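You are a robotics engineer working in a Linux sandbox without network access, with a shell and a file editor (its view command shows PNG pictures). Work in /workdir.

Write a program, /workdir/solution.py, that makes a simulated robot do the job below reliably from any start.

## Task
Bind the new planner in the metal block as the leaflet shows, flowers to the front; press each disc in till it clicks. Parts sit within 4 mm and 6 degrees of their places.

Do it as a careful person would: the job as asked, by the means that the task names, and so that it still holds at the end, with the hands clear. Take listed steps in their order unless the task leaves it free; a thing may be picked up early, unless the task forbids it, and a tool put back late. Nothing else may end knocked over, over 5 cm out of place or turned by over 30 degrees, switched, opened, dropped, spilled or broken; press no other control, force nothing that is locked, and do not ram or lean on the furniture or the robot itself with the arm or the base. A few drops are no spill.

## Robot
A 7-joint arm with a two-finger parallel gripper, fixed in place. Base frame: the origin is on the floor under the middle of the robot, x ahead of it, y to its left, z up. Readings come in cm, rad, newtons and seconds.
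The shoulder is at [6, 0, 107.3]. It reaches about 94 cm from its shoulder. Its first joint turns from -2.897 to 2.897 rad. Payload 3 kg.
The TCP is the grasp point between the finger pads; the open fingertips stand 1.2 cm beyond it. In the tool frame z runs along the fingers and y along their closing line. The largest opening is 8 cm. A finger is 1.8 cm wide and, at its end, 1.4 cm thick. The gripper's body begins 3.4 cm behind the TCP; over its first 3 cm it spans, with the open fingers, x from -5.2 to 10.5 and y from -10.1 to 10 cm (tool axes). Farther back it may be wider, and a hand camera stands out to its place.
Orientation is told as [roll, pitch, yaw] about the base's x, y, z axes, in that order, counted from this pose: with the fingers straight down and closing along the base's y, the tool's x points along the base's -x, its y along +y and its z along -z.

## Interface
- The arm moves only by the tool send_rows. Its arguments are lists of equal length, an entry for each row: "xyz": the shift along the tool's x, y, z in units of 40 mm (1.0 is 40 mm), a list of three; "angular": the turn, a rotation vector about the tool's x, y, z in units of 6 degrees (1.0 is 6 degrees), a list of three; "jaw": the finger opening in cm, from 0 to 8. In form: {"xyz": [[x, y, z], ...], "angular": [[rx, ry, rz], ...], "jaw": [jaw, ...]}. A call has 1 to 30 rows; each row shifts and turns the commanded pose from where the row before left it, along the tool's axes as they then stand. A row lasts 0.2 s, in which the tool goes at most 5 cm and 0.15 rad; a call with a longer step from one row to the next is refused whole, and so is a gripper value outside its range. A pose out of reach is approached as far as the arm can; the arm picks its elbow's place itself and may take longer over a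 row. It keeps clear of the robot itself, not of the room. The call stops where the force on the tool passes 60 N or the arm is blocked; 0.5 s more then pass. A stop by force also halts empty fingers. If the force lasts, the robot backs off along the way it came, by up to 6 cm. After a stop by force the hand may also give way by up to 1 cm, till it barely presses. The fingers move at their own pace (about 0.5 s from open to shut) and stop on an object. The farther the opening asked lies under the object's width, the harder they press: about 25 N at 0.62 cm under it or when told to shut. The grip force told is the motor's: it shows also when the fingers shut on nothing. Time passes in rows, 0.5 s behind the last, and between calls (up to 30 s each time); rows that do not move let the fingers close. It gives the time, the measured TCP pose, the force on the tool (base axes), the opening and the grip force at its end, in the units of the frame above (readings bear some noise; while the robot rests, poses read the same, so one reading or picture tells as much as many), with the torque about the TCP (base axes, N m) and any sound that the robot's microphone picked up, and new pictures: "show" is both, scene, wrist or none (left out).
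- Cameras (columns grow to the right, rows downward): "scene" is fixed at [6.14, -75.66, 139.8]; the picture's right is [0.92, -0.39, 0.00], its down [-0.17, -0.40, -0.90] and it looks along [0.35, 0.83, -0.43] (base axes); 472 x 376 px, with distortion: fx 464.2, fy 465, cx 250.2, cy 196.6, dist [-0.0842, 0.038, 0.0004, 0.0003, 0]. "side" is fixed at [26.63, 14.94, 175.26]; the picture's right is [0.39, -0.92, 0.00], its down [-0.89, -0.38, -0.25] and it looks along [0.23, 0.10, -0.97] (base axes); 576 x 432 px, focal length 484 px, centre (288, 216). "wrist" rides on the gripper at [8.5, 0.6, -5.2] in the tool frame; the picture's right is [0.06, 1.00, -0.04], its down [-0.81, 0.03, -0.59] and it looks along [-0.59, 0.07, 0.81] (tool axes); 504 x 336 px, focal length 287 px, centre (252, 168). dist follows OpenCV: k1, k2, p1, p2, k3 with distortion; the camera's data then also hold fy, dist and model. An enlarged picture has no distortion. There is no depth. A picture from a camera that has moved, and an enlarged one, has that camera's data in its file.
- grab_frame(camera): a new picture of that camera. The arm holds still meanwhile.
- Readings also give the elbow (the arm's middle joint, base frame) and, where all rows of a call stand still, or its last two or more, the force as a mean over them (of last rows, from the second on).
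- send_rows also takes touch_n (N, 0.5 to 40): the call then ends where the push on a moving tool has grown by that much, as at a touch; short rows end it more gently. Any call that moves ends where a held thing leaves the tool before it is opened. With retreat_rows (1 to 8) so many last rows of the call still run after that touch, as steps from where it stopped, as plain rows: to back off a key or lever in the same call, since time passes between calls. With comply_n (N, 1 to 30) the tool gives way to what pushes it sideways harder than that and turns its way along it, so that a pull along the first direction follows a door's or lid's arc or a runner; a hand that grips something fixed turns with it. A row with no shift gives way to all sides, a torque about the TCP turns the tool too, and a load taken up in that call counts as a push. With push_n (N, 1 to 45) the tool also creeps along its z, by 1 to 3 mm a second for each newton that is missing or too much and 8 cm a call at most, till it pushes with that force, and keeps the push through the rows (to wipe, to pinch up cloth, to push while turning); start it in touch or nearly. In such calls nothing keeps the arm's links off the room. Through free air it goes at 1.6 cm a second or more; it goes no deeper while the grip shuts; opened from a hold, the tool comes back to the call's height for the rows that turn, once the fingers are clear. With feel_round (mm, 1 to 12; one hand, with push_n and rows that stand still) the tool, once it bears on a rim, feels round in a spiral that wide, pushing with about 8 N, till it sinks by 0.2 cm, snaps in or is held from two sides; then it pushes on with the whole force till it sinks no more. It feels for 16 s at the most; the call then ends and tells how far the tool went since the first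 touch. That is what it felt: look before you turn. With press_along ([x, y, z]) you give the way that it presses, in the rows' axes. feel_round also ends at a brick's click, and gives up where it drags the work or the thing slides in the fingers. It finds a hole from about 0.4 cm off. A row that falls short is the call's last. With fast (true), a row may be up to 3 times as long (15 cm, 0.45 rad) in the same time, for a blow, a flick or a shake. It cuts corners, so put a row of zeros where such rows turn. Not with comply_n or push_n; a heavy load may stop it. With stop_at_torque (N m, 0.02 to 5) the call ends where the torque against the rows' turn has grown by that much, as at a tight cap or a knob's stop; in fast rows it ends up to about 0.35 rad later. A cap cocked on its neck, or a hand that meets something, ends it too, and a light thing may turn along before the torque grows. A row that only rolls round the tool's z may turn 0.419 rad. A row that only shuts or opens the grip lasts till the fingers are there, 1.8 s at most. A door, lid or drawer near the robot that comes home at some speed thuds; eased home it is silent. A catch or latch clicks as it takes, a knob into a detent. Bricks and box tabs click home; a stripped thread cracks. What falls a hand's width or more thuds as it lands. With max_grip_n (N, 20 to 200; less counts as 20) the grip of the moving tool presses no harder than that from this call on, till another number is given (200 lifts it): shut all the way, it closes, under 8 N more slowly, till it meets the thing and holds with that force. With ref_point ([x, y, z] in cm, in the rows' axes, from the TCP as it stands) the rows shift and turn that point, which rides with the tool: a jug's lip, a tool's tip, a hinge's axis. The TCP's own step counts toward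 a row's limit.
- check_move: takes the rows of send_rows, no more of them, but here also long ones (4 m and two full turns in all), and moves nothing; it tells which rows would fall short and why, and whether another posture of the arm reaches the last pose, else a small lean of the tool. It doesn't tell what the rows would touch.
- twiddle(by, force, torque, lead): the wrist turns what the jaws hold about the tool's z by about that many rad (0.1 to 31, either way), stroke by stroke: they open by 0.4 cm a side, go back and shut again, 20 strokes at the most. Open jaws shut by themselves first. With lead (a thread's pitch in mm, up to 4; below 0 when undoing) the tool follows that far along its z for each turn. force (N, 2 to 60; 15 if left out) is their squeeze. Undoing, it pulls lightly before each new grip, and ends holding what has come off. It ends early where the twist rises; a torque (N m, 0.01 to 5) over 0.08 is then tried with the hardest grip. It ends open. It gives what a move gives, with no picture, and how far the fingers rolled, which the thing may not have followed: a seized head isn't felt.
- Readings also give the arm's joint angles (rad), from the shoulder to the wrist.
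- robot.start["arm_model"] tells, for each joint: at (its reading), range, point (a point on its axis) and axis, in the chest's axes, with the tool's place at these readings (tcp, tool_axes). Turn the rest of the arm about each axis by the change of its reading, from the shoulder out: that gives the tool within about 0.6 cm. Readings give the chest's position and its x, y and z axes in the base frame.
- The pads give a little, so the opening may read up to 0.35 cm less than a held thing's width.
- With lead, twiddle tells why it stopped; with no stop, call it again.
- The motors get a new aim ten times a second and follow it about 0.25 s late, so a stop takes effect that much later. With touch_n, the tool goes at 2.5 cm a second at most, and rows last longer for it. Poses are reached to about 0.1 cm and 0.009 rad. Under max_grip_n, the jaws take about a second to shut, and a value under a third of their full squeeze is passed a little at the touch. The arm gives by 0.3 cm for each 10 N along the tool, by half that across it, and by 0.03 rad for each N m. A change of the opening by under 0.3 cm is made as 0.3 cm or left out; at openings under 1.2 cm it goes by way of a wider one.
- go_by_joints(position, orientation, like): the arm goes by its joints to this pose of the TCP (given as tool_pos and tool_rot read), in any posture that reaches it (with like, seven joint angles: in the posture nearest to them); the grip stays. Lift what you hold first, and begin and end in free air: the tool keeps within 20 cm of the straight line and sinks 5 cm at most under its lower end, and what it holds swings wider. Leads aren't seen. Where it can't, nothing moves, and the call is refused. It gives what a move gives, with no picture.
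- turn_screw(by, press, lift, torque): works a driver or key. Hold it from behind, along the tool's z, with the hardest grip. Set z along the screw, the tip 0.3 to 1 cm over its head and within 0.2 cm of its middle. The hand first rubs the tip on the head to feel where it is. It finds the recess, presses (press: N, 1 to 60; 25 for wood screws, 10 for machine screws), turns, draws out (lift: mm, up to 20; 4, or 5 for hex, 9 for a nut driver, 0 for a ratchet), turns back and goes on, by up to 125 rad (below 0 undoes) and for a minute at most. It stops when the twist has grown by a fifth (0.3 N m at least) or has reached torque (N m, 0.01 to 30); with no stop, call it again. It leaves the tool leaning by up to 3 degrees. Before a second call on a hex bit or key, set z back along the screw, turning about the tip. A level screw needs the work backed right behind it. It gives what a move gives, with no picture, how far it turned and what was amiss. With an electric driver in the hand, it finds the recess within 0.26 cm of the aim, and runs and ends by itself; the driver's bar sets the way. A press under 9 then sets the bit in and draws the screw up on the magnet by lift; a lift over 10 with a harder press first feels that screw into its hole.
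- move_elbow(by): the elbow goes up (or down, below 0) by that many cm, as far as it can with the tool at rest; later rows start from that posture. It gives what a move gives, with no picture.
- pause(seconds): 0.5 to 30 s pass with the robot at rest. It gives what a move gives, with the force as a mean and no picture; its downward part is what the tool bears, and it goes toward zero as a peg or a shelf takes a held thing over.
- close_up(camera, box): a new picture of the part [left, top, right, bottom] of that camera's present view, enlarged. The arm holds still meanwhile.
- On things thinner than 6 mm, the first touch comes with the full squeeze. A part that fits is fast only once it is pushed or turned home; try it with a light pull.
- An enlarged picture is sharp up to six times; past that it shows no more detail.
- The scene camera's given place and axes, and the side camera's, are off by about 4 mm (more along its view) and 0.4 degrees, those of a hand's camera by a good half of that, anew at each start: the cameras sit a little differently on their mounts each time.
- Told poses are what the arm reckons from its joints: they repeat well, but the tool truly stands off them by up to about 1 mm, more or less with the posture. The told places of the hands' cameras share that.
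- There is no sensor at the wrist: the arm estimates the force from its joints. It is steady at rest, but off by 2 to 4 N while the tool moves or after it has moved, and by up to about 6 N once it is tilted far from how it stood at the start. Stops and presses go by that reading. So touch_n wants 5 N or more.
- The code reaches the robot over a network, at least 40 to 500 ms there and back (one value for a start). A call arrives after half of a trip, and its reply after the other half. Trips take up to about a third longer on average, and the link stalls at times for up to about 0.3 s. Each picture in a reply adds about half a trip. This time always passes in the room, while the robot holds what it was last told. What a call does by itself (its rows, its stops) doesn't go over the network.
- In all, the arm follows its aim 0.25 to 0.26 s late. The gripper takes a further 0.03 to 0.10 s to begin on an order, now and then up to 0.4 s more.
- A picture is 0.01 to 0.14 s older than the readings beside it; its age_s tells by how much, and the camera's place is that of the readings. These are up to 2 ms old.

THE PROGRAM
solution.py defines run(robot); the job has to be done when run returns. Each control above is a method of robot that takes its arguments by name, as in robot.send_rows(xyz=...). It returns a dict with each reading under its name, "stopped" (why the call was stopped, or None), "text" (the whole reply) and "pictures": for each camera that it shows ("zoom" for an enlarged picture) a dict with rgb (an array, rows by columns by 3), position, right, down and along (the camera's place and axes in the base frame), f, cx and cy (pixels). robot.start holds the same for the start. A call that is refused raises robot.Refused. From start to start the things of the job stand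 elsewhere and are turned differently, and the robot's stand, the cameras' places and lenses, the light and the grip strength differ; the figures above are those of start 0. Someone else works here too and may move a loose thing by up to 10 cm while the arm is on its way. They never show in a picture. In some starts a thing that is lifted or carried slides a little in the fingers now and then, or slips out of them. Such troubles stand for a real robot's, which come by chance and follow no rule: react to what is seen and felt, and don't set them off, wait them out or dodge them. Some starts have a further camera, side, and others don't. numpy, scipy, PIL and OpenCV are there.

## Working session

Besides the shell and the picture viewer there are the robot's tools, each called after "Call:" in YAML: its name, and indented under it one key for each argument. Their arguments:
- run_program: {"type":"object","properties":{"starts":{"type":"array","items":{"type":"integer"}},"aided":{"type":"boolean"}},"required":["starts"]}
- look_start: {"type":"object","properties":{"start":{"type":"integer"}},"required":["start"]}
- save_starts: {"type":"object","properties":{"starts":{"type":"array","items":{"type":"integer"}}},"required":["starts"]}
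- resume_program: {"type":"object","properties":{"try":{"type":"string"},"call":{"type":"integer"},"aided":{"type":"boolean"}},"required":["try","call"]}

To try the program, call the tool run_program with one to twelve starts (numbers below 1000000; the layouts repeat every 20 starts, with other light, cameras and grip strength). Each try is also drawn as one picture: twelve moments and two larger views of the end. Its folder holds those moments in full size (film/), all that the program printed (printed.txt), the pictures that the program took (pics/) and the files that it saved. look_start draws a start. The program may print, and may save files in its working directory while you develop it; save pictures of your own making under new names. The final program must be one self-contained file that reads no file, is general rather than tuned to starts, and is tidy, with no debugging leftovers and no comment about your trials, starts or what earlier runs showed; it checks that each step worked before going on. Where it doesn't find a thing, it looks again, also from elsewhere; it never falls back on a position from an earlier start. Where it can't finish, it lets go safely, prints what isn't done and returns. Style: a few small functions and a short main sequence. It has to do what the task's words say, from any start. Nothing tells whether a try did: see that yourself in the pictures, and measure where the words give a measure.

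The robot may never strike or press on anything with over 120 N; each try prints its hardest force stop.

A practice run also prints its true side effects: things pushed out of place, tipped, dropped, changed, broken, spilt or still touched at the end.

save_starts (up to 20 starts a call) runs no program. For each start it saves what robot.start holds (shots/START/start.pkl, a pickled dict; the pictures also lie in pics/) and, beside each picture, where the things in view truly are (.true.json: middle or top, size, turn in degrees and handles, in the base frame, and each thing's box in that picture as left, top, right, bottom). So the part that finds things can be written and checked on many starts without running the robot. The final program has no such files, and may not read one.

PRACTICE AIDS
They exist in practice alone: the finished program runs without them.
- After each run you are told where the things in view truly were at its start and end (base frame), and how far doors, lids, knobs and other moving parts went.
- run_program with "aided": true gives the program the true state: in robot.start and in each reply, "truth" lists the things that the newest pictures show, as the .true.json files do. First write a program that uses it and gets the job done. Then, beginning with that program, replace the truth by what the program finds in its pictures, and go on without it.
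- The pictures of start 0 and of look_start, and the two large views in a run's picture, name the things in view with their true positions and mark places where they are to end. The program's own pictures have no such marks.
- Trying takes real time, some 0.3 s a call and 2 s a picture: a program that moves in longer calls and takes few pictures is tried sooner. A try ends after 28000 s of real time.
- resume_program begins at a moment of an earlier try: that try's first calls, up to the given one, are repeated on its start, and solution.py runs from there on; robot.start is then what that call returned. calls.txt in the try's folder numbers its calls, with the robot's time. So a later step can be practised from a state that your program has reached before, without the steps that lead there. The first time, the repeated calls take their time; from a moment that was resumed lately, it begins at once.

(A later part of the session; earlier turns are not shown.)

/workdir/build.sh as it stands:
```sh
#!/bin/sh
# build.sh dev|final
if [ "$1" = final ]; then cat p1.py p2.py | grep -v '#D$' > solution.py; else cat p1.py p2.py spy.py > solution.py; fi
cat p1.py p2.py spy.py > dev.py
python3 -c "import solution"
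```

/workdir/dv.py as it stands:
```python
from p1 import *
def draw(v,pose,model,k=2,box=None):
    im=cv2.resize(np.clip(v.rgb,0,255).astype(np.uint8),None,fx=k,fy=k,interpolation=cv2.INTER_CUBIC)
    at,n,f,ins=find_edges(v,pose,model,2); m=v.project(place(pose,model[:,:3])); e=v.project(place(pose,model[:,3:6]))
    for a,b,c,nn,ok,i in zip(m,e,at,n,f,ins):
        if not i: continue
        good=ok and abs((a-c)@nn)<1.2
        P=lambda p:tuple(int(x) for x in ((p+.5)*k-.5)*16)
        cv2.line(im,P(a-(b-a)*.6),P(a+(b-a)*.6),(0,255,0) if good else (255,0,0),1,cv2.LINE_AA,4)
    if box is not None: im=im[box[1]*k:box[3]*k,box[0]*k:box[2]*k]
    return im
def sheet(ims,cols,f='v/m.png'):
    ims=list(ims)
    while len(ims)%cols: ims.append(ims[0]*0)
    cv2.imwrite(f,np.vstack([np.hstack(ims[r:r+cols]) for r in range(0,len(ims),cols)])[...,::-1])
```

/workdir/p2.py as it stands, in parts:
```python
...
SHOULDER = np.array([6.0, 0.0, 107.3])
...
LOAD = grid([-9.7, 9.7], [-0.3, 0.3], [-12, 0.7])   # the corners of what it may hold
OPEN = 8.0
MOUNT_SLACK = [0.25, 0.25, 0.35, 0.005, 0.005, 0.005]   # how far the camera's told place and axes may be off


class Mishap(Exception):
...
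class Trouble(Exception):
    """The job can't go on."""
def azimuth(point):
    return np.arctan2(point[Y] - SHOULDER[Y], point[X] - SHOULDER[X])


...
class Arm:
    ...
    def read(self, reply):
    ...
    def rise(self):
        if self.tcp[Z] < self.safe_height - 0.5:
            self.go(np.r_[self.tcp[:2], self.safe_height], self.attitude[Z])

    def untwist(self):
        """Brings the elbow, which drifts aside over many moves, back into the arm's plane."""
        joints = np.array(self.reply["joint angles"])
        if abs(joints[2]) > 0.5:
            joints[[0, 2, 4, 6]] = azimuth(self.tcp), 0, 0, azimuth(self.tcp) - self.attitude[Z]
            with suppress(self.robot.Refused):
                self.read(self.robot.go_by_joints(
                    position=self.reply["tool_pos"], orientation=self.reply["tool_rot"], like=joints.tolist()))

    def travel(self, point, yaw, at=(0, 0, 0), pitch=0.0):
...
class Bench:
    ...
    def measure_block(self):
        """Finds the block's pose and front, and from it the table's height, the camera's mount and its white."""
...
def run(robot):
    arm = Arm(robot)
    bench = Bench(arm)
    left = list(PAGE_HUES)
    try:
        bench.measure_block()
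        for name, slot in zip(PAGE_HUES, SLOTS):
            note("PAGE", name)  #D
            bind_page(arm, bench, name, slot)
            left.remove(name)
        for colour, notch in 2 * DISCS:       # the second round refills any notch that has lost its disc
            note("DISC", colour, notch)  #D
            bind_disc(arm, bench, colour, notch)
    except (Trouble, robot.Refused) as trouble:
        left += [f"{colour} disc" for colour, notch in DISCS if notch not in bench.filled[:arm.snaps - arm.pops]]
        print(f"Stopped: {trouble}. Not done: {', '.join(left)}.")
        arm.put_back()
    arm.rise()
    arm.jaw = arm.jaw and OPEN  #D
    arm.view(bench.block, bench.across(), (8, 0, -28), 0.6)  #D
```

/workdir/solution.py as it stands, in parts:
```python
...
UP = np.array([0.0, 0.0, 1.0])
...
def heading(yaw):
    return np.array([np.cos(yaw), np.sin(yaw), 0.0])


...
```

Call:
run_program:
  starts: [357]
  aided: true

```text
start 357: the program ran to its end; ended at 24 s after 17 calls; force stops 0; side effects: none; picture: runs/069_start357/film.png
truly, at the start (base frame, cm): binding block middle [17.8, 56.1, 77.3], turned 38.0 degrees; front cover middle [2.2, 69.1, 81.7], turned -18.0 degrees; pink section middle [1.0, 65.3, 81.3], turned 162.0 degrees; yellow section middle [4.6, 76.9, 81.3], turned -18.0 degrees; blue section middle [5.8, 80.8, 81.3], turned -18.0 degrees; back cover middle [3.4, 72.9, 81.7], turned -18.0 degrees; binding disc middle [31.3, 47.1, 77.5], turned -34.0 degrees; binding disc middle [39.1, 41.8, 77.5], turned -34.0 degrees; binding disc middle [33.9, 45.4, 77.5], turned -34.0 degrees; binding disc middle [44.3, 38.3, 77.5], turned -34.0 degrees; binding disc middle [36.5, 43.6, 77.5], turned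 -35.0 degrees; binding disc middle [47.0, 36.6, 77.5], turned -34.0 degrees; binding disc middle [41.7, 40.1, 77.5], turned -34.0 degrees
truly, at the end (base frame, cm): binding block middle [17.8, 56.1, 77.3], turned 38.0 degrees; front cover middle [2.2, 69.1, 81.7], turned -18.0 degrees; pink section middle [1.0, 65.3, 81.3], turned 162.0 degrees; yellow section middle [4.6, 76.9, 81.3], turned -18.0 degrees; blue section middle [5.8, 80.8, 81.3], turned -18.0 degrees; back cover middle [3.4, 72.9, 81.7], turned -18.0 degrees; binding disc middle [31.3, 47.1, 77.5], turned -34.0 degrees; binding disc middle [39.1, 41.8, 77.5], turned -34.0 degrees; binding disc middle [33.9, 45.4, 77.5], turned -34.0 degrees; binding disc middle [44.3, 38.3, 77.5], turned -34.0 degrees; binding disc middle [36.5, 43.6, 77.5], turned -35.0 degrees; binding disc middle [47.0, 36.6, 77.5], turned -34.0 degrees; binding disc middle [41.7, 40.1, 77.5], turned -34.0 degrees
['at', 'range', 'point', 'axis', 'slides', 'tcp', 'tool_axes']
(58, 2.2, 5) REFUSED it found no way there; nothing moved
(58, 3.3, 5) [-51.24, -9.21, 112.33] [2.087, 0.215, 1.302, 1.847, -0.22, 1.246, 0.15] [-5.3, 3.81, 137.7] None False
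(50, 3.3, 50) [-43.38, -7.87, 157.27] [2.728, -0.452, 0.361, 1.602, 0.353, 0.977, -0.202] [11.1, -5.39, 139.1] None False
(25, 3.3, 74) [-18.67, -3.93, 181.32] [2.354, -0.648, 0.122, 1.178, 0.915, 1.241, -0.372] [14.12, -9.59, 137.41] None False
(25, 2.0, 74) [-4.42, 22.77, 181.28] [1.993, -0.616, 0.0, 1.227, 0.009, 1.035, -0.003] [10.69, -10.5, 137.9] None False
(25, 0.7, 74) [25.03, 16.07, 181.36] [0.688, -0.62, 0.003, 1.232, 0.012, 1.026, -0.009] [-3.0, -7.38, 137.79] None False
(50, 0.7, 50) [44.23, 32.27, 157.3] [0.576, -0.41, 0.082, 1.611, 0.073, 0.941, -0.045] [1.38, -2.21, 139.62] None False
(52, 0.7, 17) [45.78, 33.49, 124.28] [0.653, -0.124, 0.044, 1.772, 0.005, 1.494, -0.003] [9.18, 2.92, 139.69] None False
lookout [-3.04, 51.2, 124.29] [1.662, 0.143, 0.094, 1.398, -0.009, 1.95, 0.01] [4.09, 12.5, 137.4] None False
```

```bash
cd /workdir && cp p2_062.py p2.py && cat > ed28.py <<'EOF'
s = open('p2.py').read()
def rep(a, b):
    global s
    assert s.count(a) == 1, a
    s = s.replace(a, b)
rep('''OPEN = 8.0
''', '''OPEN = 8.0
OVER_THE_MAST = ((58, 5, 3.3, 0), (50, 50, 3.3, -1), (25, 74, 3.3, -1.5),   # out, up, azimuth and pitch
                 (25, 74, 2, -1.5), (25, 74, 0.7, -1.5), (50, 50, 0.7, -1), (52, 17, 0.7, 0))
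''')
rep('''    def untwist(self):''', '''    def swing(self, tcp, orientation, like):
        """Goes there by the joints, if there is a way."""
        with suppress(self.robot.Refused):
            self.read(self.robot.go_by_joints(position=tcp.tolist(), orientation=orientation, like=like))

    def untwist(self):''')
rep('''            with suppress(self.robot.Refused):
                self.read(self.robot.go_by_joints(
                    position=self.reply["tool_pos"], orientation=self.reply["tool_rot"], like=joints.tolist()))
''', '''            self.swing(self.tcp, self.reply["tool_rot"], joints.tolist())

    def get_ready(self):
        """Straightens the elbow. If it stays aside, the arm lies round the stand's mast and is lifted over it."""
        self.rise()
        self.untwist()
        if self.reply["joint angles"][2] > 0.5:
            for out, up, yaw, pitch in OVER_THE_MAST:
                like = [0.8 * yaw, 0, 0.2 * yaw, 1.2, 0, 1.4, 0]
                self.swing(SHOULDER + out * heading(yaw) + up * UP, [0, pitch, yaw], like)
            if azimuth(self.tcp) > 1:
                raise Trouble("the arm can't get past the mast")
''')
rep('''    try:
        bench.measure_block()
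''', '''    try:
        arm.get_ready()
        bench.measure_block()
''')
s = s.replace("if azimuth(self.tcp) > 1:", "if abs(azimuth(self.tcp)) > 1:")
open('p2.py', 'w').write(s)
EOF
python3 ed28.py && ./build.sh final && python3 -c "import solution" && awk 'length>116{print FILENAME": "FNR}' solution.py; ls runs/069_start357/pics | grep png | tr '\n' ' '; python3 - <<'EOF'
import cv2,glob
from dv import sheet
sheet([cv2.imread(f)[:,:,::-1].copy() for f in sorted(glob.glob('runs/069_start357/pics/*wrist.png'))[2:6]],2)
EOF
```

```text
000_scene.png 000_side.png 000_wrist.png 002_wrist.png 004_wrist.png 007_wrist.png 009_wrist.png 011_wrist.png 014_wrist.png 016_wrist.png 018_wrist.png 
```

View /workdir/v/m.png

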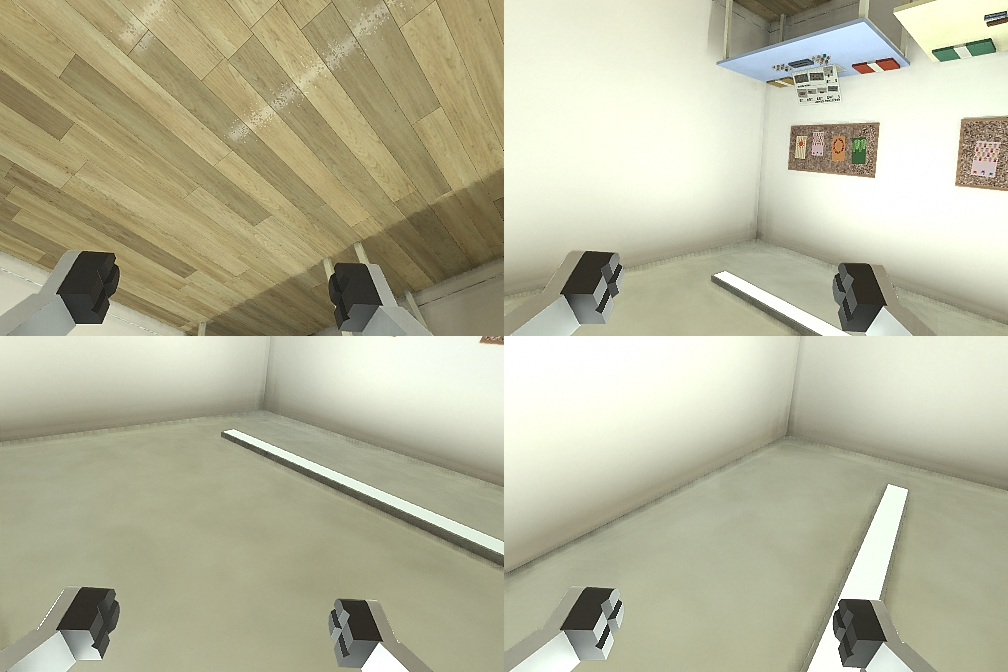

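Call:
run_program:
  starts: [357]

```text
start 357: the program ran to its end; ended at 753 s after 432 calls; force stops 0; side effects: none; picture: runs/070_start357/film.png
truly, at the start (base frame, cm): binding block middle [17.8, 56.1, 77.3], turned 38.0 degrees; front cover middle [2.2, 69.1, 81.7], turned -18.0 degrees; pink section middle [1.0, 65.3, 81.3], turned 162.0 degrees; yellow section middle [4.6, 76.9, 81.3], turned -18.0 degrees; blue section middle [5.8, 80.8, 81.3], turned -18.0 degrees; back cover middle [3.4, 72.9, 81.7], turned -18.0 degrees; binding disc middle [31.3, 47.1, 77.5], turned -34.0 degrees; binding disc middle [39.1, 41.8, 77.5], turned -34.0 degrees; binding disc middle [33.9, 45.4, 77.5], turned -34.0 degrees; binding disc middle [44.3, 38.3, 77.5], turned -34.0 degrees; binding disc middle [36.5, 43.6, 77.5], turned -35.0 degrees; binding disc middle [47.0, 36.6, 77.5], turned -34.0 degrees; binding disc middle [41.7, 40.1, 77.5], turned -34.0 degrees
truly, at the end (base frame, cm): binding block middle [17.8, 56.1, 77.3], turned 38.0 degrees; front cover middle [18.7, 54.9, 81.7], turned 38.0 degrees; pink section middle [18.3, 55.4, 82.0], turned 38.0 degrees; yellow section middle [17.7, 56.2, 82.0], turned -142.0 degrees; blue section middle [17.2, 56.8, 82.0], turned -142.0 degrees; back cover middle [16.8, 57.3, 81.7], turned -142.0 degrees; binding disc middle [23.8, 60.9, 88.9], turned 39.0 degrees; binding disc middle [21.8, 59.3, 88.9], turned 38.0 degrees; binding disc middle [19.8, 57.7, 88.9], turned 39.0 degrees; binding disc middle [17.7, 56.2, 88.9], turned 38.0 degrees; binding disc middle [15.7, 54.6, 88.9], turned 38.0 degrees; binding disc middle [13.7, 53.0, 88.9], turned 38.0 degrees; binding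 disc middle [11.7, 51.4, 88.9], turned 39.0 degrees; page rack middle [3.3, 72.6, 76.5], turned -18.0 degrees; leaflet middle [35.8, 87.1, 87.4], turned -27.0 degrees; disc rack middle [39.2, 42.0, 75.7], turned -34.0 degrees
```

```bash
cd /workdir && cp solution.py solution_070.py && cp p2.py p2_070.py
```

```text
(no output)
```

Call:
run_program:
  starts: [364,365,366,367,368,369,370,371,372,373,374,375]

```text
start 364: the program ran to its end; ended at 304 s after 162 calls; force stops 0; side effects: none; picture: runs/071_start364/film.png
truly, at the start (base frame, cm): binding block middle [26.6, 49.0, 75.7], turned -153.0 degrees; front cover middle [16.2, 66.5, 79.9], turned -98.0 degrees; pink section middle [20.3, 66.0, 79.6], turned 82.0 degrees; yellow section middle [8.5, 67.6, 79.6], turned 82.0 degrees; blue section middle [24.2, 65.5, 79.6], turned 82.0 degrees; back cover middle [12.3, 67.0, 79.9], turned -98.0 degrees; binding disc middle [53.2, 25.8, 75.9], turned 160.0 degrees; binding disc middle [44.7, 29.3, 75.9], turned -22.0 degrees; binding disc middle [41.8, 30.5, 75.9], turned 155.0 degrees; binding disc middle [39.0, 31.7, 75.9], turned 158.0 degrees; binding disc middle [50.3, 27.0, 75.9], turned -22.0 degrees; binding disc middle [56.0, 24.7, 75.9], turned 158.0 degrees; binding disc middle [47.5, 28.2, 75.9], turned 158.0 degrees; page rack middle [16.3, 66.5, 74.9], turned -98.0 degrees
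truly, at the end (base frame, cm): binding block middle [26.6, 49.0, 75.7], turned -153.0 degrees; front cover middle [15.8, 66.6, 79.9], turned -98.0 degrees; pink section middle [19.8, 66.1, 79.6], turned 82.0 degrees; yellow section middle [7.9, 67.7, 79.6], turned 82.0 degrees; blue section middle [23.7, 65.5, 79.6], turned 82.0 degrees; back cover middle [10.3, 68.0, 81.8], turned -98.0 degrees; binding disc middle [53.2, 25.8, 75.9], turned 160.0 degrees; binding disc middle [44.7, 29.3, 75.9], turned -22.0 degrees; binding disc middle [41.8, 30.5, 75.9], turned 155.0 degrees; binding disc middle [39.0, 31.7, 75.9], turned 158.0 degrees; binding disc middle [50.3, 27.0, 75.9], turned -22.0 degrees; binding disc middle [56.0, 24.7, 75.9], turned 158.0 degrees; binding disc middle [47.5, 28.2, 75.9], turned 158.0 degrees; page rack middle [15.9, 66.6, 74.9], turned -98.0 degrees; disc rack middle [47.5, 28.2, 74.1], turned -22.0 degrees; leaflet middle [62.4, 48.2, 86.1], turned -42.0 degrees
The back cover: it slipped from the fingers.
The back cover: the fingers met something.
The back cover: the fingers missed it.
The back cover: the fingers missed it.
Stopped: the back cover is not in its slot. Not done: back cover, blue section, yellow section, pink section, front cover, gold disc, gold disc, gold disc, gold disc, red disc, red disc, red disc.

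start 365: the program ran to its end; ended at 641 s after 432 calls; force stops 0; side effects: none; picture: runs/071_start365/film.png
truly, at the start (base frame, cm): binding block middle [33.1, 43.6, 75.6], turned 44.0 degrees; front cover middle [6.4, 63.6, 80.1], turned -60.0 degrees; pink section middle [17.2, 69.9, 79.8], turned 120.0 degrees; yellow section middle [2.7, 61.4, 79.8], turned 120.0 degrees; blue section middle [13.5, 67.8, 79.8], turned 120.0 degrees; back cover middle [10.0, 65.7, 80.1], turned -60.0 degrees; binding disc middle [42.8, 29.8, 75.8], turned -34.0 degrees; binding disc middle [53.6, 22.6, 75.8], turned -34.0 degrees; binding disc middle [45.5, 28.0, 75.8], turned -34.0 degrees; binding disc middle [56.3, 20.8, 75.8], turned -34.0 degrees; binding disc middle [48.2, 26.2, 75.8], turned -34.0 degrees; binding disc middle [59.0, 19.0, 75.8], turned -34.0 degrees; binding disc middle [50.9, 24.4, 75.8], turned -34.0 degrees; page rack middle [9.9, 65.6, 74.8], turned -60.0 degrees
truly, at the end (base frame, cm): binding block middle [33.1, 43.6, 75.6], turned 44.0 degrees; front cover middle [34.3, 42.5, 80.1], turned 44.0 degrees; pink section middle [33.8, 43.1, 80.5], turned 44.0 degrees; yellow section middle [33.2, 43.7, 80.5], turned 44.0 degrees; blue section middle [32.6, 44.3, 80.5], turned 44.0 degrees; back cover middle [31.9, 44.9, 80.1], turned -136.0 degrees; binding disc middle [38.9, 49.3, 87.6], turned 45.0 degrees; binding disc middle [37.0, 47.4, 87.6], turned 45.0 degrees; binding disc middle [35.1, 45.6, 87.6], turned 45.0 degrees; binding disc middle [33.2, 43.7, 87.6], turned 45.0 degrees; binding disc middle [31.3, 41.8, 87.6], turned 45.0 degrees; binding disc middle [29.4, 40.0, 87.6], turned 45.0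 degrees; binding disc middle [27.5, 38.1, 87.6], turned 45.0 degrees; leaflet middle [46.3, 78.0, 87.3], turned -44.0 degrees; disc rack middle [50.8, 24.3, 74.0], turned -33.0 degrees; page rack middle [10.0, 65.7, 74.8], turned -60.0 degrees

start 366: the program ran to its end; ended at 725 s after 423 calls; force stops 0; side effects: none; picture: runs/071_start366/film.png
truly, at the start (base frame, cm): binding block middle [65.0, 3.2, 75.7], turned 73.0 degrees; front cover middle [79.2, 27.4, 79.8], turned -105.0 degrees; pink section middle [83.0, 26.4, 79.5], turned -105.0 degrees; yellow section middle [71.8, 29.4, 79.5], turned 75.0 degrees; blue section middle [86.8, 25.4, 79.5], turned -105.0 degrees; back cover middle [75.4, 28.4, 79.8], turned -105.0 degrees; binding disc middle [66.3, -22.9, 75.9], turned 87.0 degrees; binding disc middle [65.6, -34.9, 75.9], turned 87.0 degrees; binding disc middle [65.2, -40.9, 75.9], turned 87.0 degrees; binding disc middle [65.4, -37.9, 75.9], turned 87.0 degrees; binding disc middle [66.1, -25.9, 75.9], turned 87.0 degrees; binding disc middle [65.9, -28.9, 75.9], turned 87.0 degrees; binding disc middle [65.7, -31.9, 75.9], turned 87.0 degrees; disc rack middle [65.7, -31.9, 74.1], turned -93.0 degrees
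truly, at the end (base frame, cm): binding block middle [65.0, 3.2, 75.7], turned 73.0 degrees; front cover middle [66.5, 2.8, 79.8], turned 73.0 degrees; pink section middle [65.7, 3.1, 80.2], turned -107.0 degrees; yellow section middle [64.9, 3.3, 80.2], turned 73.0 degrees; blue section middle [64.2, 3.5, 80.2], turned -107.0 degrees; back cover middle [63.4, 3.7, 79.8], turned -107.0 degrees; binding disc middle [67.1, 10.4, 86.8], turned 73.0 degrees; binding disc middle [64.9, 3.3, 86.8], turned 73.0 degrees; binding disc middle [62.8, -3.8, 86.8], turned 73.0 degrees; binding disc middle [63.5, -1.4, 86.8], turned 74.0 degrees; binding disc middle [65.6, 5.7, 86.8], turned 73.0 degrees; binding disc middle [66.3, 8.0, 86.8], turned 73.0 degrees; binding disc middle [64.2, 0.9, 86.8], turned 73.0 degrees; page rack middle [79.1, 27.3, 74.9], turned -107.0 degrees; leaflet middle [99.7, -11.8, 86.4], turned -83.0 degrees

start 367: the program ran to its end; ended at 709 s after 427 calls; force stops 0; side effects: none; picture: runs/071_start367/film.png
truly, at the start (base frame, cm): binding block middle [20.1, 47.7, 75.5], turned 142.0 degrees; front cover middle [-3.7, 77.3, 79.5], turned -40.0 degrees; pink section middle [1.2, 83.1, 79.2], turned 140.0 degrees; yellow section middle [-1.2, 80.2, 79.2], turned 140.0 degrees; blue section middle [-8.5, 71.6, 79.2], turned 140.0 degrees; back cover middle [-6.1, 74.4, 79.5], turned -40.0 degrees; binding disc middle [41.9, 31.0, 75.7], turned 102.0 degrees; binding disc middle [39.6, 42.4, 75.7], turned -78.0 degrees; binding disc middle [41.3, 33.8, 75.7], turned 102.0 degrees; binding disc middle [39.0, 45.2, 75.7], turned 102.0 degrees; binding disc middle [40.7, 36.7, 75.7], turned 104.0 degrees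; binding disc middle [40.2, 39.5, 75.7], turned -78.0 degrees; binding disc middle [38.4, 48.1, 75.7], turned -78.0 degrees; disc rack middle [40.2, 39.5, 74.0], turned -78.0 degrees
truly, at the end (base frame, cm): binding block middle [20.0, 47.7, 75.5], turned 142.0 degrees; front cover middle [20.9, 48.8, 79.5], turned 142.0 degrees; pink section middle [20.5, 48.3, 79.8], turned 142.0 degrees; yellow section middle [20.0, 47.8, 79.8], turned 142.0 degrees; blue section middle [19.6, 47.1, 79.8], turned 142.0 degrees; back cover middle [19.1, 46.6, 79.5], turned -38.0 degrees; binding disc middle [25.7, 43.4, 86.2], turned 142.0 degrees; binding disc middle [20.0, 47.8, 86.2], turned -38.0 degrees; binding disc middle [21.9, 46.3, 86.2], turned 142.0 degrees; binding disc middle [16.3, 50.7, 86.2], turned 142.0 degrees; binding disc middle [18.2, 49.3, 86.2], turned 142.0 degrees; binding disc middle [23.8, 44.9, 86.2], turned -38.0 degrees; binding disc middle [14.4, 52.2, 86.2], turned -38.0 degrees; disc rack middle [40.1, 39.6, 74.0], turned -78.0 degrees; page rack middle [-3.8, 77.3, 74.7], turned -40.0 degrees; leaflet middle [35.5, 86.7, 87.2], turned -24.0 degrees

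start 368: the program ran to its end; ended at 757 s after 454 calls; force stops 0; side effects: none; picture: runs/071_start368/film.png
truly, at the start (base frame, cm): binding block middle [39.4, 57.1, 77.4], turned -134.0 degrees; front cover middle [20.3, 75.8, 81.6], turned -41.0 degrees; pink section middle [15.2, 70.0, 81.3], turned 139.0 degrees; yellow section middle [22.9, 78.8, 81.3], turned -41.0 degrees; blue section middle [25.5, 81.8, 81.3], turned -41.0 degrees; back cover middle [17.7, 72.8, 81.6], turned -41.0 degrees; binding disc middle [57.8, 36.4, 77.6], turned 1.0 degrees; binding disc middle [60.9, 36.4, 77.6], turned 1.0 degrees; binding disc middle [73.0, 36.6, 77.6], turned 1.0 degrees; binding disc middle [70.0, 36.5, 77.6], turned -179.0 degrees; binding disc middle [66.9, 36.5, 77.6], turned 1.0 degrees; binding disc middle [54.8, 36.3, 77.6], turned -179.0 degrees; binding disc middle [63.9, 36.4, 77.6], turned -179.0 degrees
truly, at the end (base frame, cm): binding block middle [39.4, 57.1, 77.4], turned -134.0 degrees; front cover middle [38.4, 58.1, 81.6], turned -134.0 degrees; pink section middle [38.8, 57.6, 82.0], turned 46.0 degrees; yellow section middle [39.4, 57.1, 82.0], turned -134.0 degrees; blue section middle [40.0, 56.5, 82.0], turned -134.0 degrees; back cover middle [40.5, 56.0, 81.6], turned -134.0 degrees; binding disc middle [34.3, 51.7, 88.6], turned 46.0 degrees; binding disc middle [39.4, 57.1, 88.6], turned 46.0 degrees; binding disc middle [44.6, 62.4, 88.6], turned 46.0 degrees; binding disc middle [42.9, 60.6, 88.6], turned -134.0 degrees; binding disc middle [41.2, 58.9, 88.6], turned 46.0 degrees; binding disc middle [36.0, 53.5, 88.6], turned -133.0 degrees; binding disc middle [37.7, 55.3, 88.6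], turned -133.0 degrees; page rack middle [20.0, 75.3, 76.6], turned -42.0 degrees; disc rack middle [63.9, 36.4, 75.9], turned 1.0 degrees; leaflet middle [71.3, 72.7, 88.0], turned -40.0 degrees

start 369: the program ran to its end; ended at 957 s after 532 calls; force stops 0; side effects: none; picture: runs/071_start369/film.png
truly, at the start (base frame, cm): binding block middle [70.9, 35.0, 75.6], turned -127.0 degrees; front cover middle [52.0, 65.0, 79.9], turned -78.0 degrees; pink section middle [60.0, 66.7, 79.5], turned 102.0 degrees; yellow section middle [56.1, 65.8, 79.5], turned 102.0 degrees; blue section middle [44.2, 63.3, 79.5], turned 102.0 degrees; back cover middle [48.0, 64.1, 79.9], turned -78.0 degrees; binding disc middle [74.9, 14.3, 75.8], turned -81.0 degrees; binding disc middle [76.9, 1.9, 75.8], turned -81.0 degrees; binding disc middle [75.4, 11.2, 75.8], turned -81.0 degrees; binding disc middle [77.9, -4.3, 75.8], turned -81.0 degrees; binding disc middle [77.4, -1.2, 75.8], turned -82.0 degrees; binding disc middle [75.9, 8.1, 75.8], turned -79.0 degrees; binding disc middle [76.4, 5.0, 75.8], turned -81.0 degrees
truly, at the end (base frame, cm): binding block middle [70.9, 35.0, 75.6], turned -127.0 degrees; front cover middle [69.7, 36.0, 79.9], turned -127.0 degrees; pink section middle [70.3, 35.5, 80.3], turned 53.0 degrees; yellow section middle [70.9, 35.0, 80.3], turned 53.0 degrees; blue section middle [71.6, 34.6, 80.3], turned 53.0 degrees; back cover middle [72.2, 34.1, 79.9], turned -127.0 degrees; binding disc middle [66.2, 28.9, 87.1], turned 53.0 degrees; binding disc middle [77.9, 0.1, 75.7], turned -84.0 degrees; binding disc middle [69.4, 32.9, 87.1], turned 53.0 degrees; binding disc middle [77.2, 1.9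, 76.1], turned 95.0 degrees; binding disc middle [75.6, 41.1, 87.1], turned 53.0 degrees; binding disc middle [77.4, 6.2, 75.7], turned -85.0 degrees; binding disc middle [72.5, 37.0, 87.1], turned 53.0 degrees; disc rack middle [77.8, 3.3, 73.9], turned -85.0 degrees
The blue section: it slipped from the fingers.
The blue section: it slipped from the fingers.
A red disc: it slipped from the fingers.
A red disc: the fingers missed it.
A red disc: the fingers missed it.
A red disc: the fingers met something.
A red disc: the fingers missed it.
A red disc: the fingers missed it.
Stopped: a red disc is not in its notch. Not done: red disc, red disc, red disc.

start 370: the program ran to its end; ended at 670 s after 437 calls; force stops 0; side effects: none; picture: runs/071_start370/film.png
truly, at the start (base frame, cm): binding block middle [50.9, 48.6, 77.0], turned 7.0 degrees; front cover middle [36.7, 68.9, 81.5], turned -59.0 degrees; pink section middle [44.0, 73.3, 81.1], turned 121.0 degrees; yellow section middle [40.4, 71.1, 81.1], turned -59.0 degrees; blue section middle [29.6, 64.7, 81.1], turned -59.0 degrees; back cover middle [33.2, 66.9, 81.5], turned -59.0 degrees; binding disc middle [69.2, 45.4, 77.2], turned -69.0 degrees; binding disc middle [73.8, 33.3, 77.2], turned -69.0 degrees; binding disc middle [70.3, 42.3, 77.2], turned -69.0 degrees; binding disc middle [75.0, 30.2, 77.2], turned -69.0 degrees; binding disc middle [71.5, 39.3, 77.2], turned -69.0 degrees; binding disc middle [76.1, 27.2, 77.2], turned -70.0 degrees; binding disc middle [72.7, 36.3, 77.2], turned -69.0 degrees
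truly, at the end (base frame, cm): binding block middle [50.9, 48.8, 77.0], turned 7.0 degrees; front cover middle [51.1, 47.1, 81.5], turned 7.0 degrees; pink section middle [51.0, 47.9, 81.9], turned 7.0 degrees; yellow section middle [51.0, 48.7, 81.9], turned -173.0 degrees; blue section middle [50.8, 49.6, 81.9], turned -173.0 degrees; back cover middle [50.7, 50.5, 81.5], turned -173.0 degrees; binding disc middle [58.9, 49.7, 88.9], turned 8.0 degrees; binding disc middle [56.2, 49.4, 88.9], turned 7.0 degrees; binding disc middle [53.6, 49.1, 88.9], turned 7.0 degrees; binding disc middle [51.0, 48.7, 88.9], turned 7.0 degrees; binding disc middle [48.3, 48.4, 88.9], turned 7.0 degrees; binding disc middle [45.7, 48.1, 88.9], turned 7.0 degrees; binding disc middle [43.1, 47.7, 88.9], turned 7.0 degrees; disc rack middle [72.8, 36.3, 75.3], turned -69.0 degrees; leaflet middle [72.4, 72.8, 86.9], turned -56.0 degrees; page rack middle [36.6, 68.9, 76.2], turned -59.0 degrees

start 371: the program ran to its end; ended at 682 s after 408 calls; force stops 0; side effects: none; picture: runs/071_start371/film.png
truly, at the start (base frame, cm): binding block middle [51.2, 44.7, 76.9], turned -42.0 degrees; front cover middle [25.6, 60.4, 81.2], turned -63.0 degrees; pink section middle [33.0, 64.2, 80.9], turned 117.0 degrees; yellow section middle [18.5, 56.8, 80.9], turned 117.0 degrees; blue section middle [29.4, 62.4, 80.9], turned 117.0 degrees; back cover middle [22.0, 58.6, 81.2], turned -63.0 degrees; binding disc middle [46.5, 23.3, 77.1], turned -44.0 degrees; binding disc middle [55.6, 14.5, 77.1], turned -44.0 degrees; binding disc middle [48.8, 21.1, 77.1], turned -44.0 degrees; binding disc middle [53.3, 16.7, 77.1], turned -44.0 degrees; binding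 disc middle [51.1, 18.9, 77.1], turned -44.0 degrees; binding disc middle [60.1, 10.1, 77.1], turned -44.0 degrees; binding disc middle [57.9, 12.3, 77.1], turned -45.0 degrees; page rack middle [25.7, 60.5, 76.0], turned -63.0 degrees; disc rack middle [53.4, 16.8, 75.2], turned -44.0 degrees
truly, at the end (base frame, cm): binding block middle [51.2, 44.7, 76.9], turned -42.0 degrees; front cover middle [50.1, 43.4, 81.2], turned -42.0 degrees; pink section middle [50.7, 44.1, 81.6], turned 138.0 degrees; yellow section middle [51.2, 44.7, 81.6], turned 138.0 degrees; blue section middle [51.8, 45.3, 81.6], turned 138.0 degrees; back cover middle [52.3, 45.9, 81.2], turned -42.0 degrees; binding disc middle [57.0, 39.5, 88.5], turned -42.0 degrees; binding disc middle [51.2, 44.7, 88.5], turned -41.0 degrees; binding disc middle [53.2, 43.0, 88.5], turned -41.0 degrees; binding disc middle [55.1, 41.2, 88.5], turned -42.0 degrees; binding disc middle [49.3, 46.4, 88.5], turned -41.0 degrees; binding disc middle [47.4, 48.1, 88.5], turned -41.0 degrees; binding disc middle [45.5, 49.9, 88.5], turned -41.0 degrees; leaflet middle [77.6, 56.2, 87.4], turned -37.0 degrees; disc rack middle [53.4, 16.8, 75.2], turned -44.0 degrees; page rack middle [25.6, 60.4, 76.0], turned -62.0 degrees

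start 372: the program ran to its end; ended at 721 s after 421 calls; force stops 0; side effects: none; picture: runs/071_start372/film.png
truly, at the start (base frame, cm): binding block middle [38.3, 55.2, 77.0], turned 53.0 degrees; front cover middle [16.4, 72.4, 81.1], turned -50.0 degrees; pink section middle [19.4, 74.9, 80.8], turned -50.0 degrees; yellow section middle [10.6, 67.5, 80.8], turned 130.0 degrees; blue section middle [22.3, 77.4, 80.8], turned -50.0 degrees; back cover middle [13.4, 69.9, 81.1], turned -50.0 degrees; binding disc middle [57.0, 46.0, 77.2], turned 114.0 degrees; binding disc middle [60.5, 37.8, 77.2], turned 111.0 degrees; binding disc middle [58.1, 43.3, 77.2], turned 114.0 degrees; binding disc middle [61.7, 35.1, 77.2], turned -66.0 degrees; binding disc middle [64.1, 29.6, 77.2], turned -66.0 degrees; binding disc middle [59.3, 40.5, 77.2], turned -66.0 degrees; binding disc middle [62.9, 32.3, 77.2], turned -66.0 degrees; disc rack middle [60.5, 37.8, 75.4], turned -66.0 degrees
truly, at the end (base frame, cm): binding block middle [38.3, 55.2, 77.0], turned 53.0 degrees; front cover middle [39.6, 54.2, 81.1], turned 53.0 degrees; pink section middle [38.9, 54.7, 81.4], turned -127.0 degrees; yellow section middle [38.3, 55.2, 81.4], turned 53.0 degrees; blue section middle [37.7, 55.6, 81.4], turned -127.0 degrees; back cover middle [37.0, 56.1, 81.1], turned -127.0 degrees; binding disc middle [42.7, 61.0, 87.9], turned -127.0 degrees; binding disc middle [38.3, 55.2, 87.9], turned -127.0 degrees; binding disc middle [39.8, 57.1, 87.9], turned -126.0 degrees; binding disc middle [35.4, 51.3, 87.9], turned 53.0 degrees; binding disc middle [34.0, 49.3, 87.9], turned 53.0 degrees; binding disc middle [41.3, 59.1, 87.9],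 turned 53.0 degrees; binding disc middle [36.9, 53.2, 87.9], turned 53.0 degrees; leaflet middle [65.3, 67.8, 87.4], turned -33.0 degrees; page rack middle [16.5, 72.4, 76.2], turned -50.0 degrees; disc rack middle [60.5, 37.8, 75.4], turned -66.0 degrees

start 373: the program ran to its end; ended at 663 s after 437 calls; force stops 0; side effects: none; picture: runs/071_start373/film.png
truly, at the start (base frame, cm): binding block middle [73.4, 21.4, 76.6], turned 105.0 degrees; front cover middle [66.2, 48.3, 80.6], turned -85.0 degrees; pink section middle [69.9, 48.7, 80.3], turned -85.0 degrees; yellow section middle [58.8, 47.7, 80.3], turned 95.0 degrees; blue section middle [73.6, 49.0, 80.3], turned -85.0 degrees; back cover middle [62.4, 48.0, 80.6], turned -85.0 degrees; binding disc middle [72.7, -5.5, 76.8], turned 134.0 degrees; binding disc middle [68.7, -1.4, 76.8], turned 134.0 degrees; binding disc middle [64.7, 2.7, 76.8], turned 134.0 degrees; binding disc middle [62.7, 4.8, 76.8], turned 134.0 degrees; binding disc middle [66.7, 0.6, 76.8], turned 134.0 degrees; binding disc middle [74.7, -7.6, 76.8], turned 134.0 degrees; binding disc middle [70.7, -3.5, 76.8], turned -47.0 degrees; page rack middle [66.2, 48.3, 75.9], turned -85.0 degrees
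truly, at the end (base frame, cm): binding block middle [73.4, 21.4, 76.6], turned 105.0 degrees; front cover middle [74.9, 21.8, 80.6], turned 105.0 degrees; pink section middle [74.1, 21.6, 81.0], turned -75.0 degrees; yellow section middle [73.4, 21.4, 81.0], turned 105.0 degrees; blue section middle [72.6, 21.2, 81.0], turned -75.0 degrees; back cover middle [71.9, 21.0, 80.6], turned -75.0 degrees; binding disc middle [75.2, 14.6, 87.2], turned 106.0 degrees; binding disc middle [73.4, 21.4, 87.2], turned 105.0 degrees; binding disc middle [71.5, 28.2, 87.2], turned 105.0 degrees; binding disc middle [72.1, 26.0, 87.2], turned 106.0 degrees; binding disc middle [72.8, 23.7, 87.2], turned 105.0 degrees; binding disc middle [74.6, 16.9, 87.2], turned 105.0 degrees; binding disc middle [74.0, 19.1, 87.2], turned -74.0 degrees; leaflet middle [94.3, 34.5, 86.6], turned -72.0 degrees; page rack middle [66.5, 48.1, 75.9], turned -86.0 degrees; disc rack middle [69.0, -1.7, 75.2], turned -45.0 degrees

start 374: the program ran to its end; ended at 614 s after 412 calls; force stops 0; side effects: none; picture: runs/071_start374/film.png
truly, at the start (base frame, cm): binding block middle [32.3, 48.6, 76.2], turned -137.0 degrees; front cover middle [16.7, 69.1, 80.5], turned -62.0 degrees; pink section middle [23.8, 72.8, 80.1], turned 118.0 degrees; yellow section middle [9.8, 65.5, 80.1], turned 118.0 degrees; blue section middle [20.3, 71.0, 80.1], turned 118.0 degrees; back cover middle [13.2, 67.2, 80.5], turned -62.0 degrees; binding disc middle [44.5, 42.3, 76.4], turned 158.0 degrees; binding disc middle [55.8, 37.9, 76.4], turned -19.0 degrees; binding disc middle [47.3, 41.2, 76.4], turned 158.0 degrees; binding disc middle [58.7, 36.7, 76.4], turned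 158.0 degrees; binding disc middle [50.2, 40.1, 76.4], turned 158.0 degrees; binding disc middle [61.5, 35.6, 76.4], turned 158.0 degrees; binding disc middle [53.0, 39.0, 76.4], turned 158.0 degrees; page rack middle [16.8, 69.1, 75.4], turned -62.0 degrees
truly, at the end (base frame, cm): binding block middle [32.3, 48.6, 76.2], turned -137.0 degrees; front cover middle [31.3, 49.7, 80.5], turned -137.0 degrees; pink section middle [31.8, 49.2, 80.8], turned 43.0 degrees; yellow section middle [32.3, 48.6, 80.8], turned 43.0 degrees; blue section middle [32.9, 48.0, 80.8], turned 43.0 degrees; back cover middle [33.4, 47.5, 80.5], turned -137.0 degrees; binding disc middle [26.8, 43.5, 87.5], turned -137.0 degrees; binding disc middle [28.7, 45.2, 87.5], turned 43.0 degrees; binding disc middle [30.5, 46.9, 87.5], turned -138.0 degrees; binding disc middle [32.3, 48.6, 87.5], turned -137.0 degrees; binding disc middle [34.2, 50.3, 87.5], turned -137.0 degrees; binding disc middle [36.0, 52.0, 87.5], turned -137.0 degrees; binding disc middle [37.9, 53.7, 87.5], turned -137.0 degrees; disc rack middle [53.0, 39.0, 74.7], turned -22.0 degrees; page rack middle [16.7, 69.1, 75.4], turned -62.0 degrees; leaflet middle [57.0, 74.7, 87.9], turned -44.0 degrees

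start 375: the program ran to its end; ended at 760 s after 443 calls; force stops 0; side effects: none; picture: runs/071_start375/film.png
truly, at the start (base frame, cm): binding block middle [43.6, 56.0, 75.6], turned 45.0 degrees; front cover middle [24.0, 69.7, 79.8], turned -60.0 degrees; pink section middle [34.4, 75.7, 79.5], turned 120.0 degrees; yellow section middle [20.7, 67.8, 79.5], turned 120.0 degrees; blue section middle [31.0, 73.7, 79.5], turned 120.0 degrees; back cover middle [27.4, 71.7, 79.8], turned -60.0 degrees; binding disc middle [48.3, 31.1, 75.8], turned 129.0 degrees; binding disc middle [54.1, 24.0, 75.8], turned 129.0 degrees; binding disc middle [50.2, 28.8, 75.8], turned 129.0 degrees; binding disc middle [58.0, 19.3, 75.8], turned 129.0 degrees; binding disc middle [56.0, 21.7, 75.8], turned 130.0 degrees; binding disc middle [59.9, 16.9, 75.8], turned 127.0 degrees; binding disc middle [52.2, 26.4, 75.8], turned -49.0 degrees; page rack middle [27.5, 71.8, 74.8], turned -60.0 degrees
truly, at the end (base frame, cm): binding block middle [43.6, 56.0, 75.6], turned 45.0 degrees; front cover middle [44.8, 54.9, 79.8], turned 45.0 degrees; pink section middle [44.2, 55.5, 80.1], turned 45.0 degrees; yellow section middle [43.6, 56.0, 80.1], turned 45.0 degrees; blue section middle [43.1, 56.6, 80.1], turned 45.0 degrees; back cover middle [42.5, 57.2, 79.8], turned -135.0 degrees; binding disc middle [48.9, 61.4, 86.8], turned -135.0 degrees; binding disc middle [47.1, 59.6, 86.8], turned -134.0 degrees; binding disc middle [45.4, 57.8, 86.8], turned -135.0 degrees; binding disc middle [43.6, 56.0, 86.8], turned -135.0 degrees; binding disc middle [38.3, 50.7, 86.8], turned -135.0 degrees; binding disc middle [40.1, 52.5, 86.8],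 turned -134.0 degrees; binding disc middle [41.8, 54.3, 86.8], turned 45.0 degrees; leaflet middle [69.7, 67.3, 85.7], turned -56.0 degrees; page rack middle [27.2, 71.6, 74.8], turned -60.0 degrees
```

```bash
cd /workdir; ls runs/071_start364/pics | grep wrist.png | tr '\n' ' '; ls runs/071_start369/pics | grep wrist.png | tail -26 | tr '\n' ' '; sed -n '/^def slide_rack/,/^def take_by_rim/p' p2.py; python3 - <<'EOF'
import cv2,glob
from dv import sheet
F=sorted(glob.glob('runs/071_start364/pics/*wrist.png'))[14:18]+sorted(glob.glob('runs/071_start369/pics/*wrist.png'))[-20:-18]
sheet([cv2.putText(cv2.imread(f)[:,:,::-1].copy(),f[14:17]+':'+f[-13:-10],(3,14),0,.6,(255,0,0),2) for f in F],3)
EOF
```

```text
000_wrist.png 002_wrist.png 005_wrist.png 007_wrist.png 010_wrist.png 014_wrist.png 019_wrist.png 024_wrist.png 030_wrist.png 035_wrist.png 040_wrist.png 045_wrist.png 048_wrist.png 053_wrist.png 075_wrist.png 079_wrist.png 083_wrist.png 086_wrist.png 088_wrist.png 091_wrist.png 094_wrist.png 096_wrist.png 098_wrist.png 101_wrist.png 104_wrist.png 107_wrist.png 112_wrist.png 118_wrist.png 123_wrist.png 126_wrist.png 129_wrist.png 132_wrist.png 135_wrist.png 140_wrist.png 152_wrist.png 157_wrist.png 160_wrist.png 162_wrist.png 165_wrist.png 169_wrist.png 174_wrist.png 191_wrist.png 196_wrist.png 446_wrist.png 455_wrist.png 468_wrist.png 471_wrist.png 475_wrist.png 479_wrist.png 489_wrist.png 492_wrist.png 497_wrist.png 501_wrist.png 512_wrist.png 515_wrist.png 519_wrist.png 523_wrist.png 533_wrist.png 536_wrist.png 540_wrist.png 544_wrist.png 548_wrist.png 551_wrist.png 555_wrist.png 560_wrist.png 569_wrist.png 572_wrist.png 576_wrist.png 580_wrist.png def slide_rack(arm, bench, page, distance):
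    """Slides the rack away from the robot (or closer, below 0), with the fingers loosely round this page."""
    yaw = easier(page, page[YAW])
    arm.jaw = 2.4
    arm.travel(page, yaw, -4 * UP)
    straddle(arm, page, yaw, PAGE_GRIP)
    arm.grip(0.7)
    arm.go(shifted(page, [0, distance + 0.5 * np.sign(distance), 0]), yaw, PAGE_GRIP, step=0.4, touch_n=15)
    arm.grip(3.4)
    arm.rise()
    bench.rack_drawn -= distance
    bench.rack = shifted(bench.rack, [0, distance, 0])


def reach_page(arm, bench, name):
    """The page's pose. A rack too far for the upright hand is drawn closer, and goes back with its last page."""
    for _ in range(3):
        arm.jaw = OPEN
        pages = bench.find_pages(name)
        page, farthest = pages[name], max(map(radius, pages.values()))
        room = (UPRIGHT_REACH - 1 - farthest) / max(np.sin(azimuth(page) - page[YAW]), 0.6)
        distance = min(room, bench.rack_drawn)
        if radius(page) < UPRIGHT_REACH and (name != "front cover" or distance < 1.5):
            return page
        slide_rack(arm, bench, min(pages.values(), key=radius), distance)
    raise Mishap("the rack would not slide")


def face_page(arm, size, rough):
    """A close view of a page's face, and its pose. The notches repeat, so the next ones are compared too."""
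    front = arm.view(rough, rough[YAW] + np.pi / 2, (6, 0, -11))
    _, page = fit_face(front, size, rough, NOTCHES[2:5])
    share, page = fit_face(front, size, page, NOTCHES[2:5])
    front.share = share  #D
    if share < 0.5:
        raise Mishap("it was not where it had been seen")
    return front, page


def take_page(arm, bench, name):
    """Lifts the page out of the rack. Returns its foot in the hand, and the hand's turn against the block."""
    size, block = page_size(name), bench.block
    front, page = face_page(arm, size, reach_page(arm, bench, name))
    ways = [(twist(page, page[YAW] + taken) ** 8 + twist(block, block[YAW] + placed) ** 8, taken, placed)
            for taken, placed in product((0, np.pi), repeat=2)
            if name != "front cover" or (taken == placed) == shows_flowers(front, page)]
    _, taken, placed = min(ways)              # the way that twists the wrist least
    arm.jaw = 2.4
    arm.travel(page, page[YAW] + taken, -7 * UP)
    sights = [(front, page_face(size)), (arm.look(), page_top(size))]
    share, page = fit(sights, page, [0.5, 0.5, 0.2, 0.02, 0, 0], (4, 2, 2))
    note("edge", front.share, share, page)  #D
    if share < 0.2:
        raise Mishap("it was not where it had been seen")
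    yaw, drop = page[YAW] + taken, size[Z] * bench.scale * UP
    straddle(arm, page, yaw, PAGE_GRIP)
    arm.settle(page[:3] - drop, yaw, PAGE_GRIP - drop)
    arm.pinch()
    foot = (page[:3] - drop - arm.tcp) @ arm.axes * [1, 0, 1]
    arm.go(arm.tcp + 3.6 * UP, yaw, step=1)
    return foot, placed


def insert_page(arm, bench, slot, foot, placed):
    """Lowers the page into its slot till the fingers near the other pages, and lets it slide home."""
    bench.check_block(bench.block[YAW] + placed)
    yaw, depth = bench.block[YAW] + placed, -foot[Z] - SPINE * bench.scale - 1.45
    arm.travel(place(bench.block, [0, -3.2, 3]), yaw, foot)
    for along, across in NUDGES:
        mouth = place(bench.block, [along, slot + across, 0])
        arm.go(mouth + 2.2 * UP, yaw, foot, step=1)
        arm.settle(mouth + 2.2 * UP, yaw, foot)
        note('over')  #D
        if not arm.go(mouth + 0.4 * UP, yaw, foot, step=0.2, touch_n=9):
            arm.settle(mouth + 0.4 * UP, yaw, foot)
            arm.go(mouth - depth * UP, yaw, foot, step=0.2, touch_n=9)
        note("sunk", mouth[Z] - arm.tcp[Z] - foot[Z], depth)  #D
        if arm.tcp[Z] + foot[Z] < mouth[Z] - depth + 0.3:
            return arm.release(1.5, 4)
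    raise Mishap("it did not enter its slot")


def page_is_seated(arm, bench, name, slot):
    """Looks, if need be from two places, whether this page stands at home in its slot."""
    size, home = page_size(name), shifted(bench.block, [0, slot, SPINE])
    arm.rise()
    arm.jaw = OPEN
    for at in ((5, 0, -12), (5, 1.3, -8)):
        view = arm.view(home, home[YAW] + np.pi / 2, at)
        share, pose = fit_face(view, size, home, acrosses=(-0.3, 0, 0.3))
        note("seated", name, share, pose - home, page_name(view, size, pose))  #D
        if share > 0.58 and np.linalg.norm(pose - home) < 0.7 and page_name(view, size, pose) == name:
            return name != "front cover" or shows_flowers(view, pose)
    return False


def bind_page(arm, bench, name, slot):
    for _ in range(4):
        try:
            insert_page(arm, bench, slot, *take_page(arm, bench, name))
        except Mishap as mishap:
            print(f"The {name}: {mishap}.")
            arm.put_back()
        if page_is_seated(arm, bench, name, slot):
            return
    raise Trouble(f"the {name} is not in its slot")


# ---------------------------------------------------------------- a fallen disc

TIPPING_PITCH = 0.38                      # the hand leans over the holder
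UPRIGHT_PITCH = -0.68                     # a disc that was tipped there then stands upright


def take_by_rim(arm, bench):
```

View /workdir/v/m.png

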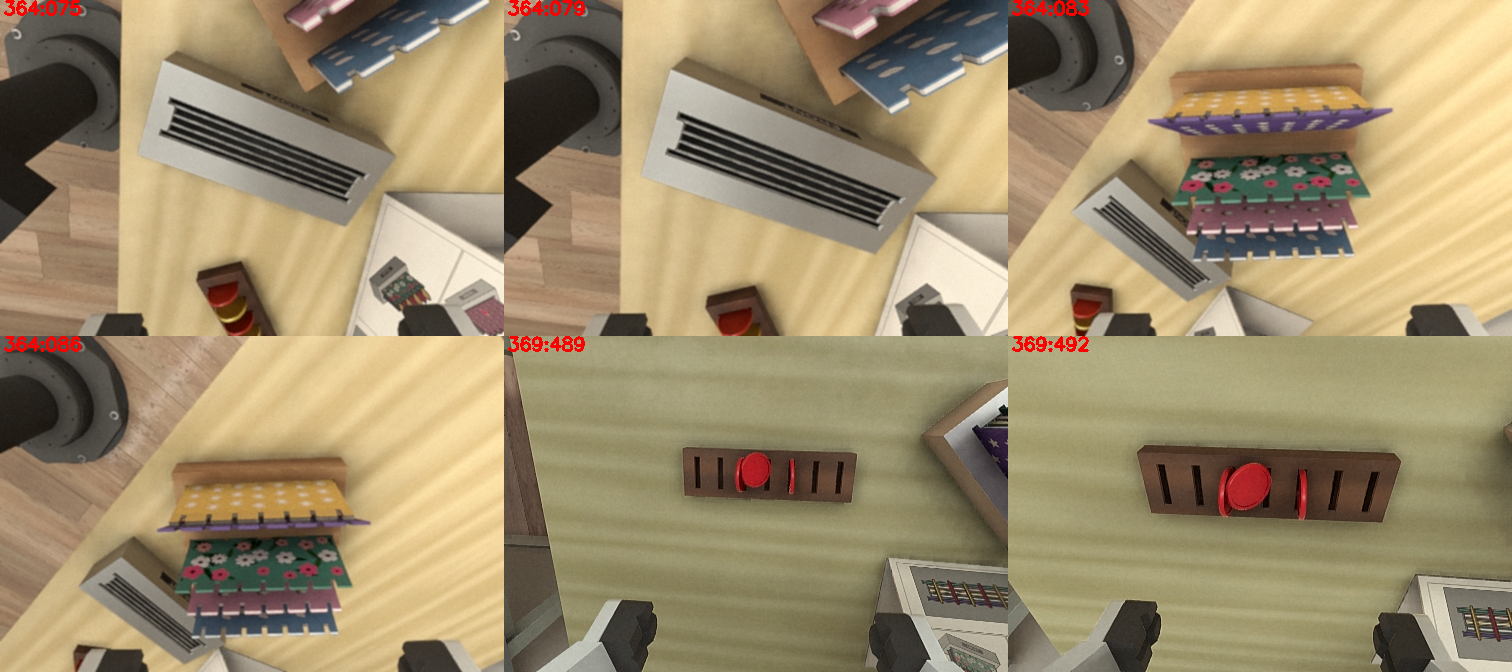

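```bash
cd /workdir && cmp solution.py solution_070.py && echo "same as tested" && grep -n "note(\|#D\|truth\|open(\|pickle" solution.py; awk 'length>116{print FILENAME": "FNR}' solution.py; python3 - <<'EOF'
import cv2,glob
from dv import sheet
ims=[]
for n in (365,366,367,368,370,371,372,373,374,375):
    f=sorted(glob.glob(f'runs/071_start{n}/film/*.png'))[-1]
    ims.append(cv2.putText(cv2.resize(cv2.imread(f)[:,:,::-1],(400,318),interpolation=cv2.INTER_AREA),str(n),(3,16),0,.6,(255,0,0),2))
sheet(ims,5)
EOF
```

```text
same as tested
```

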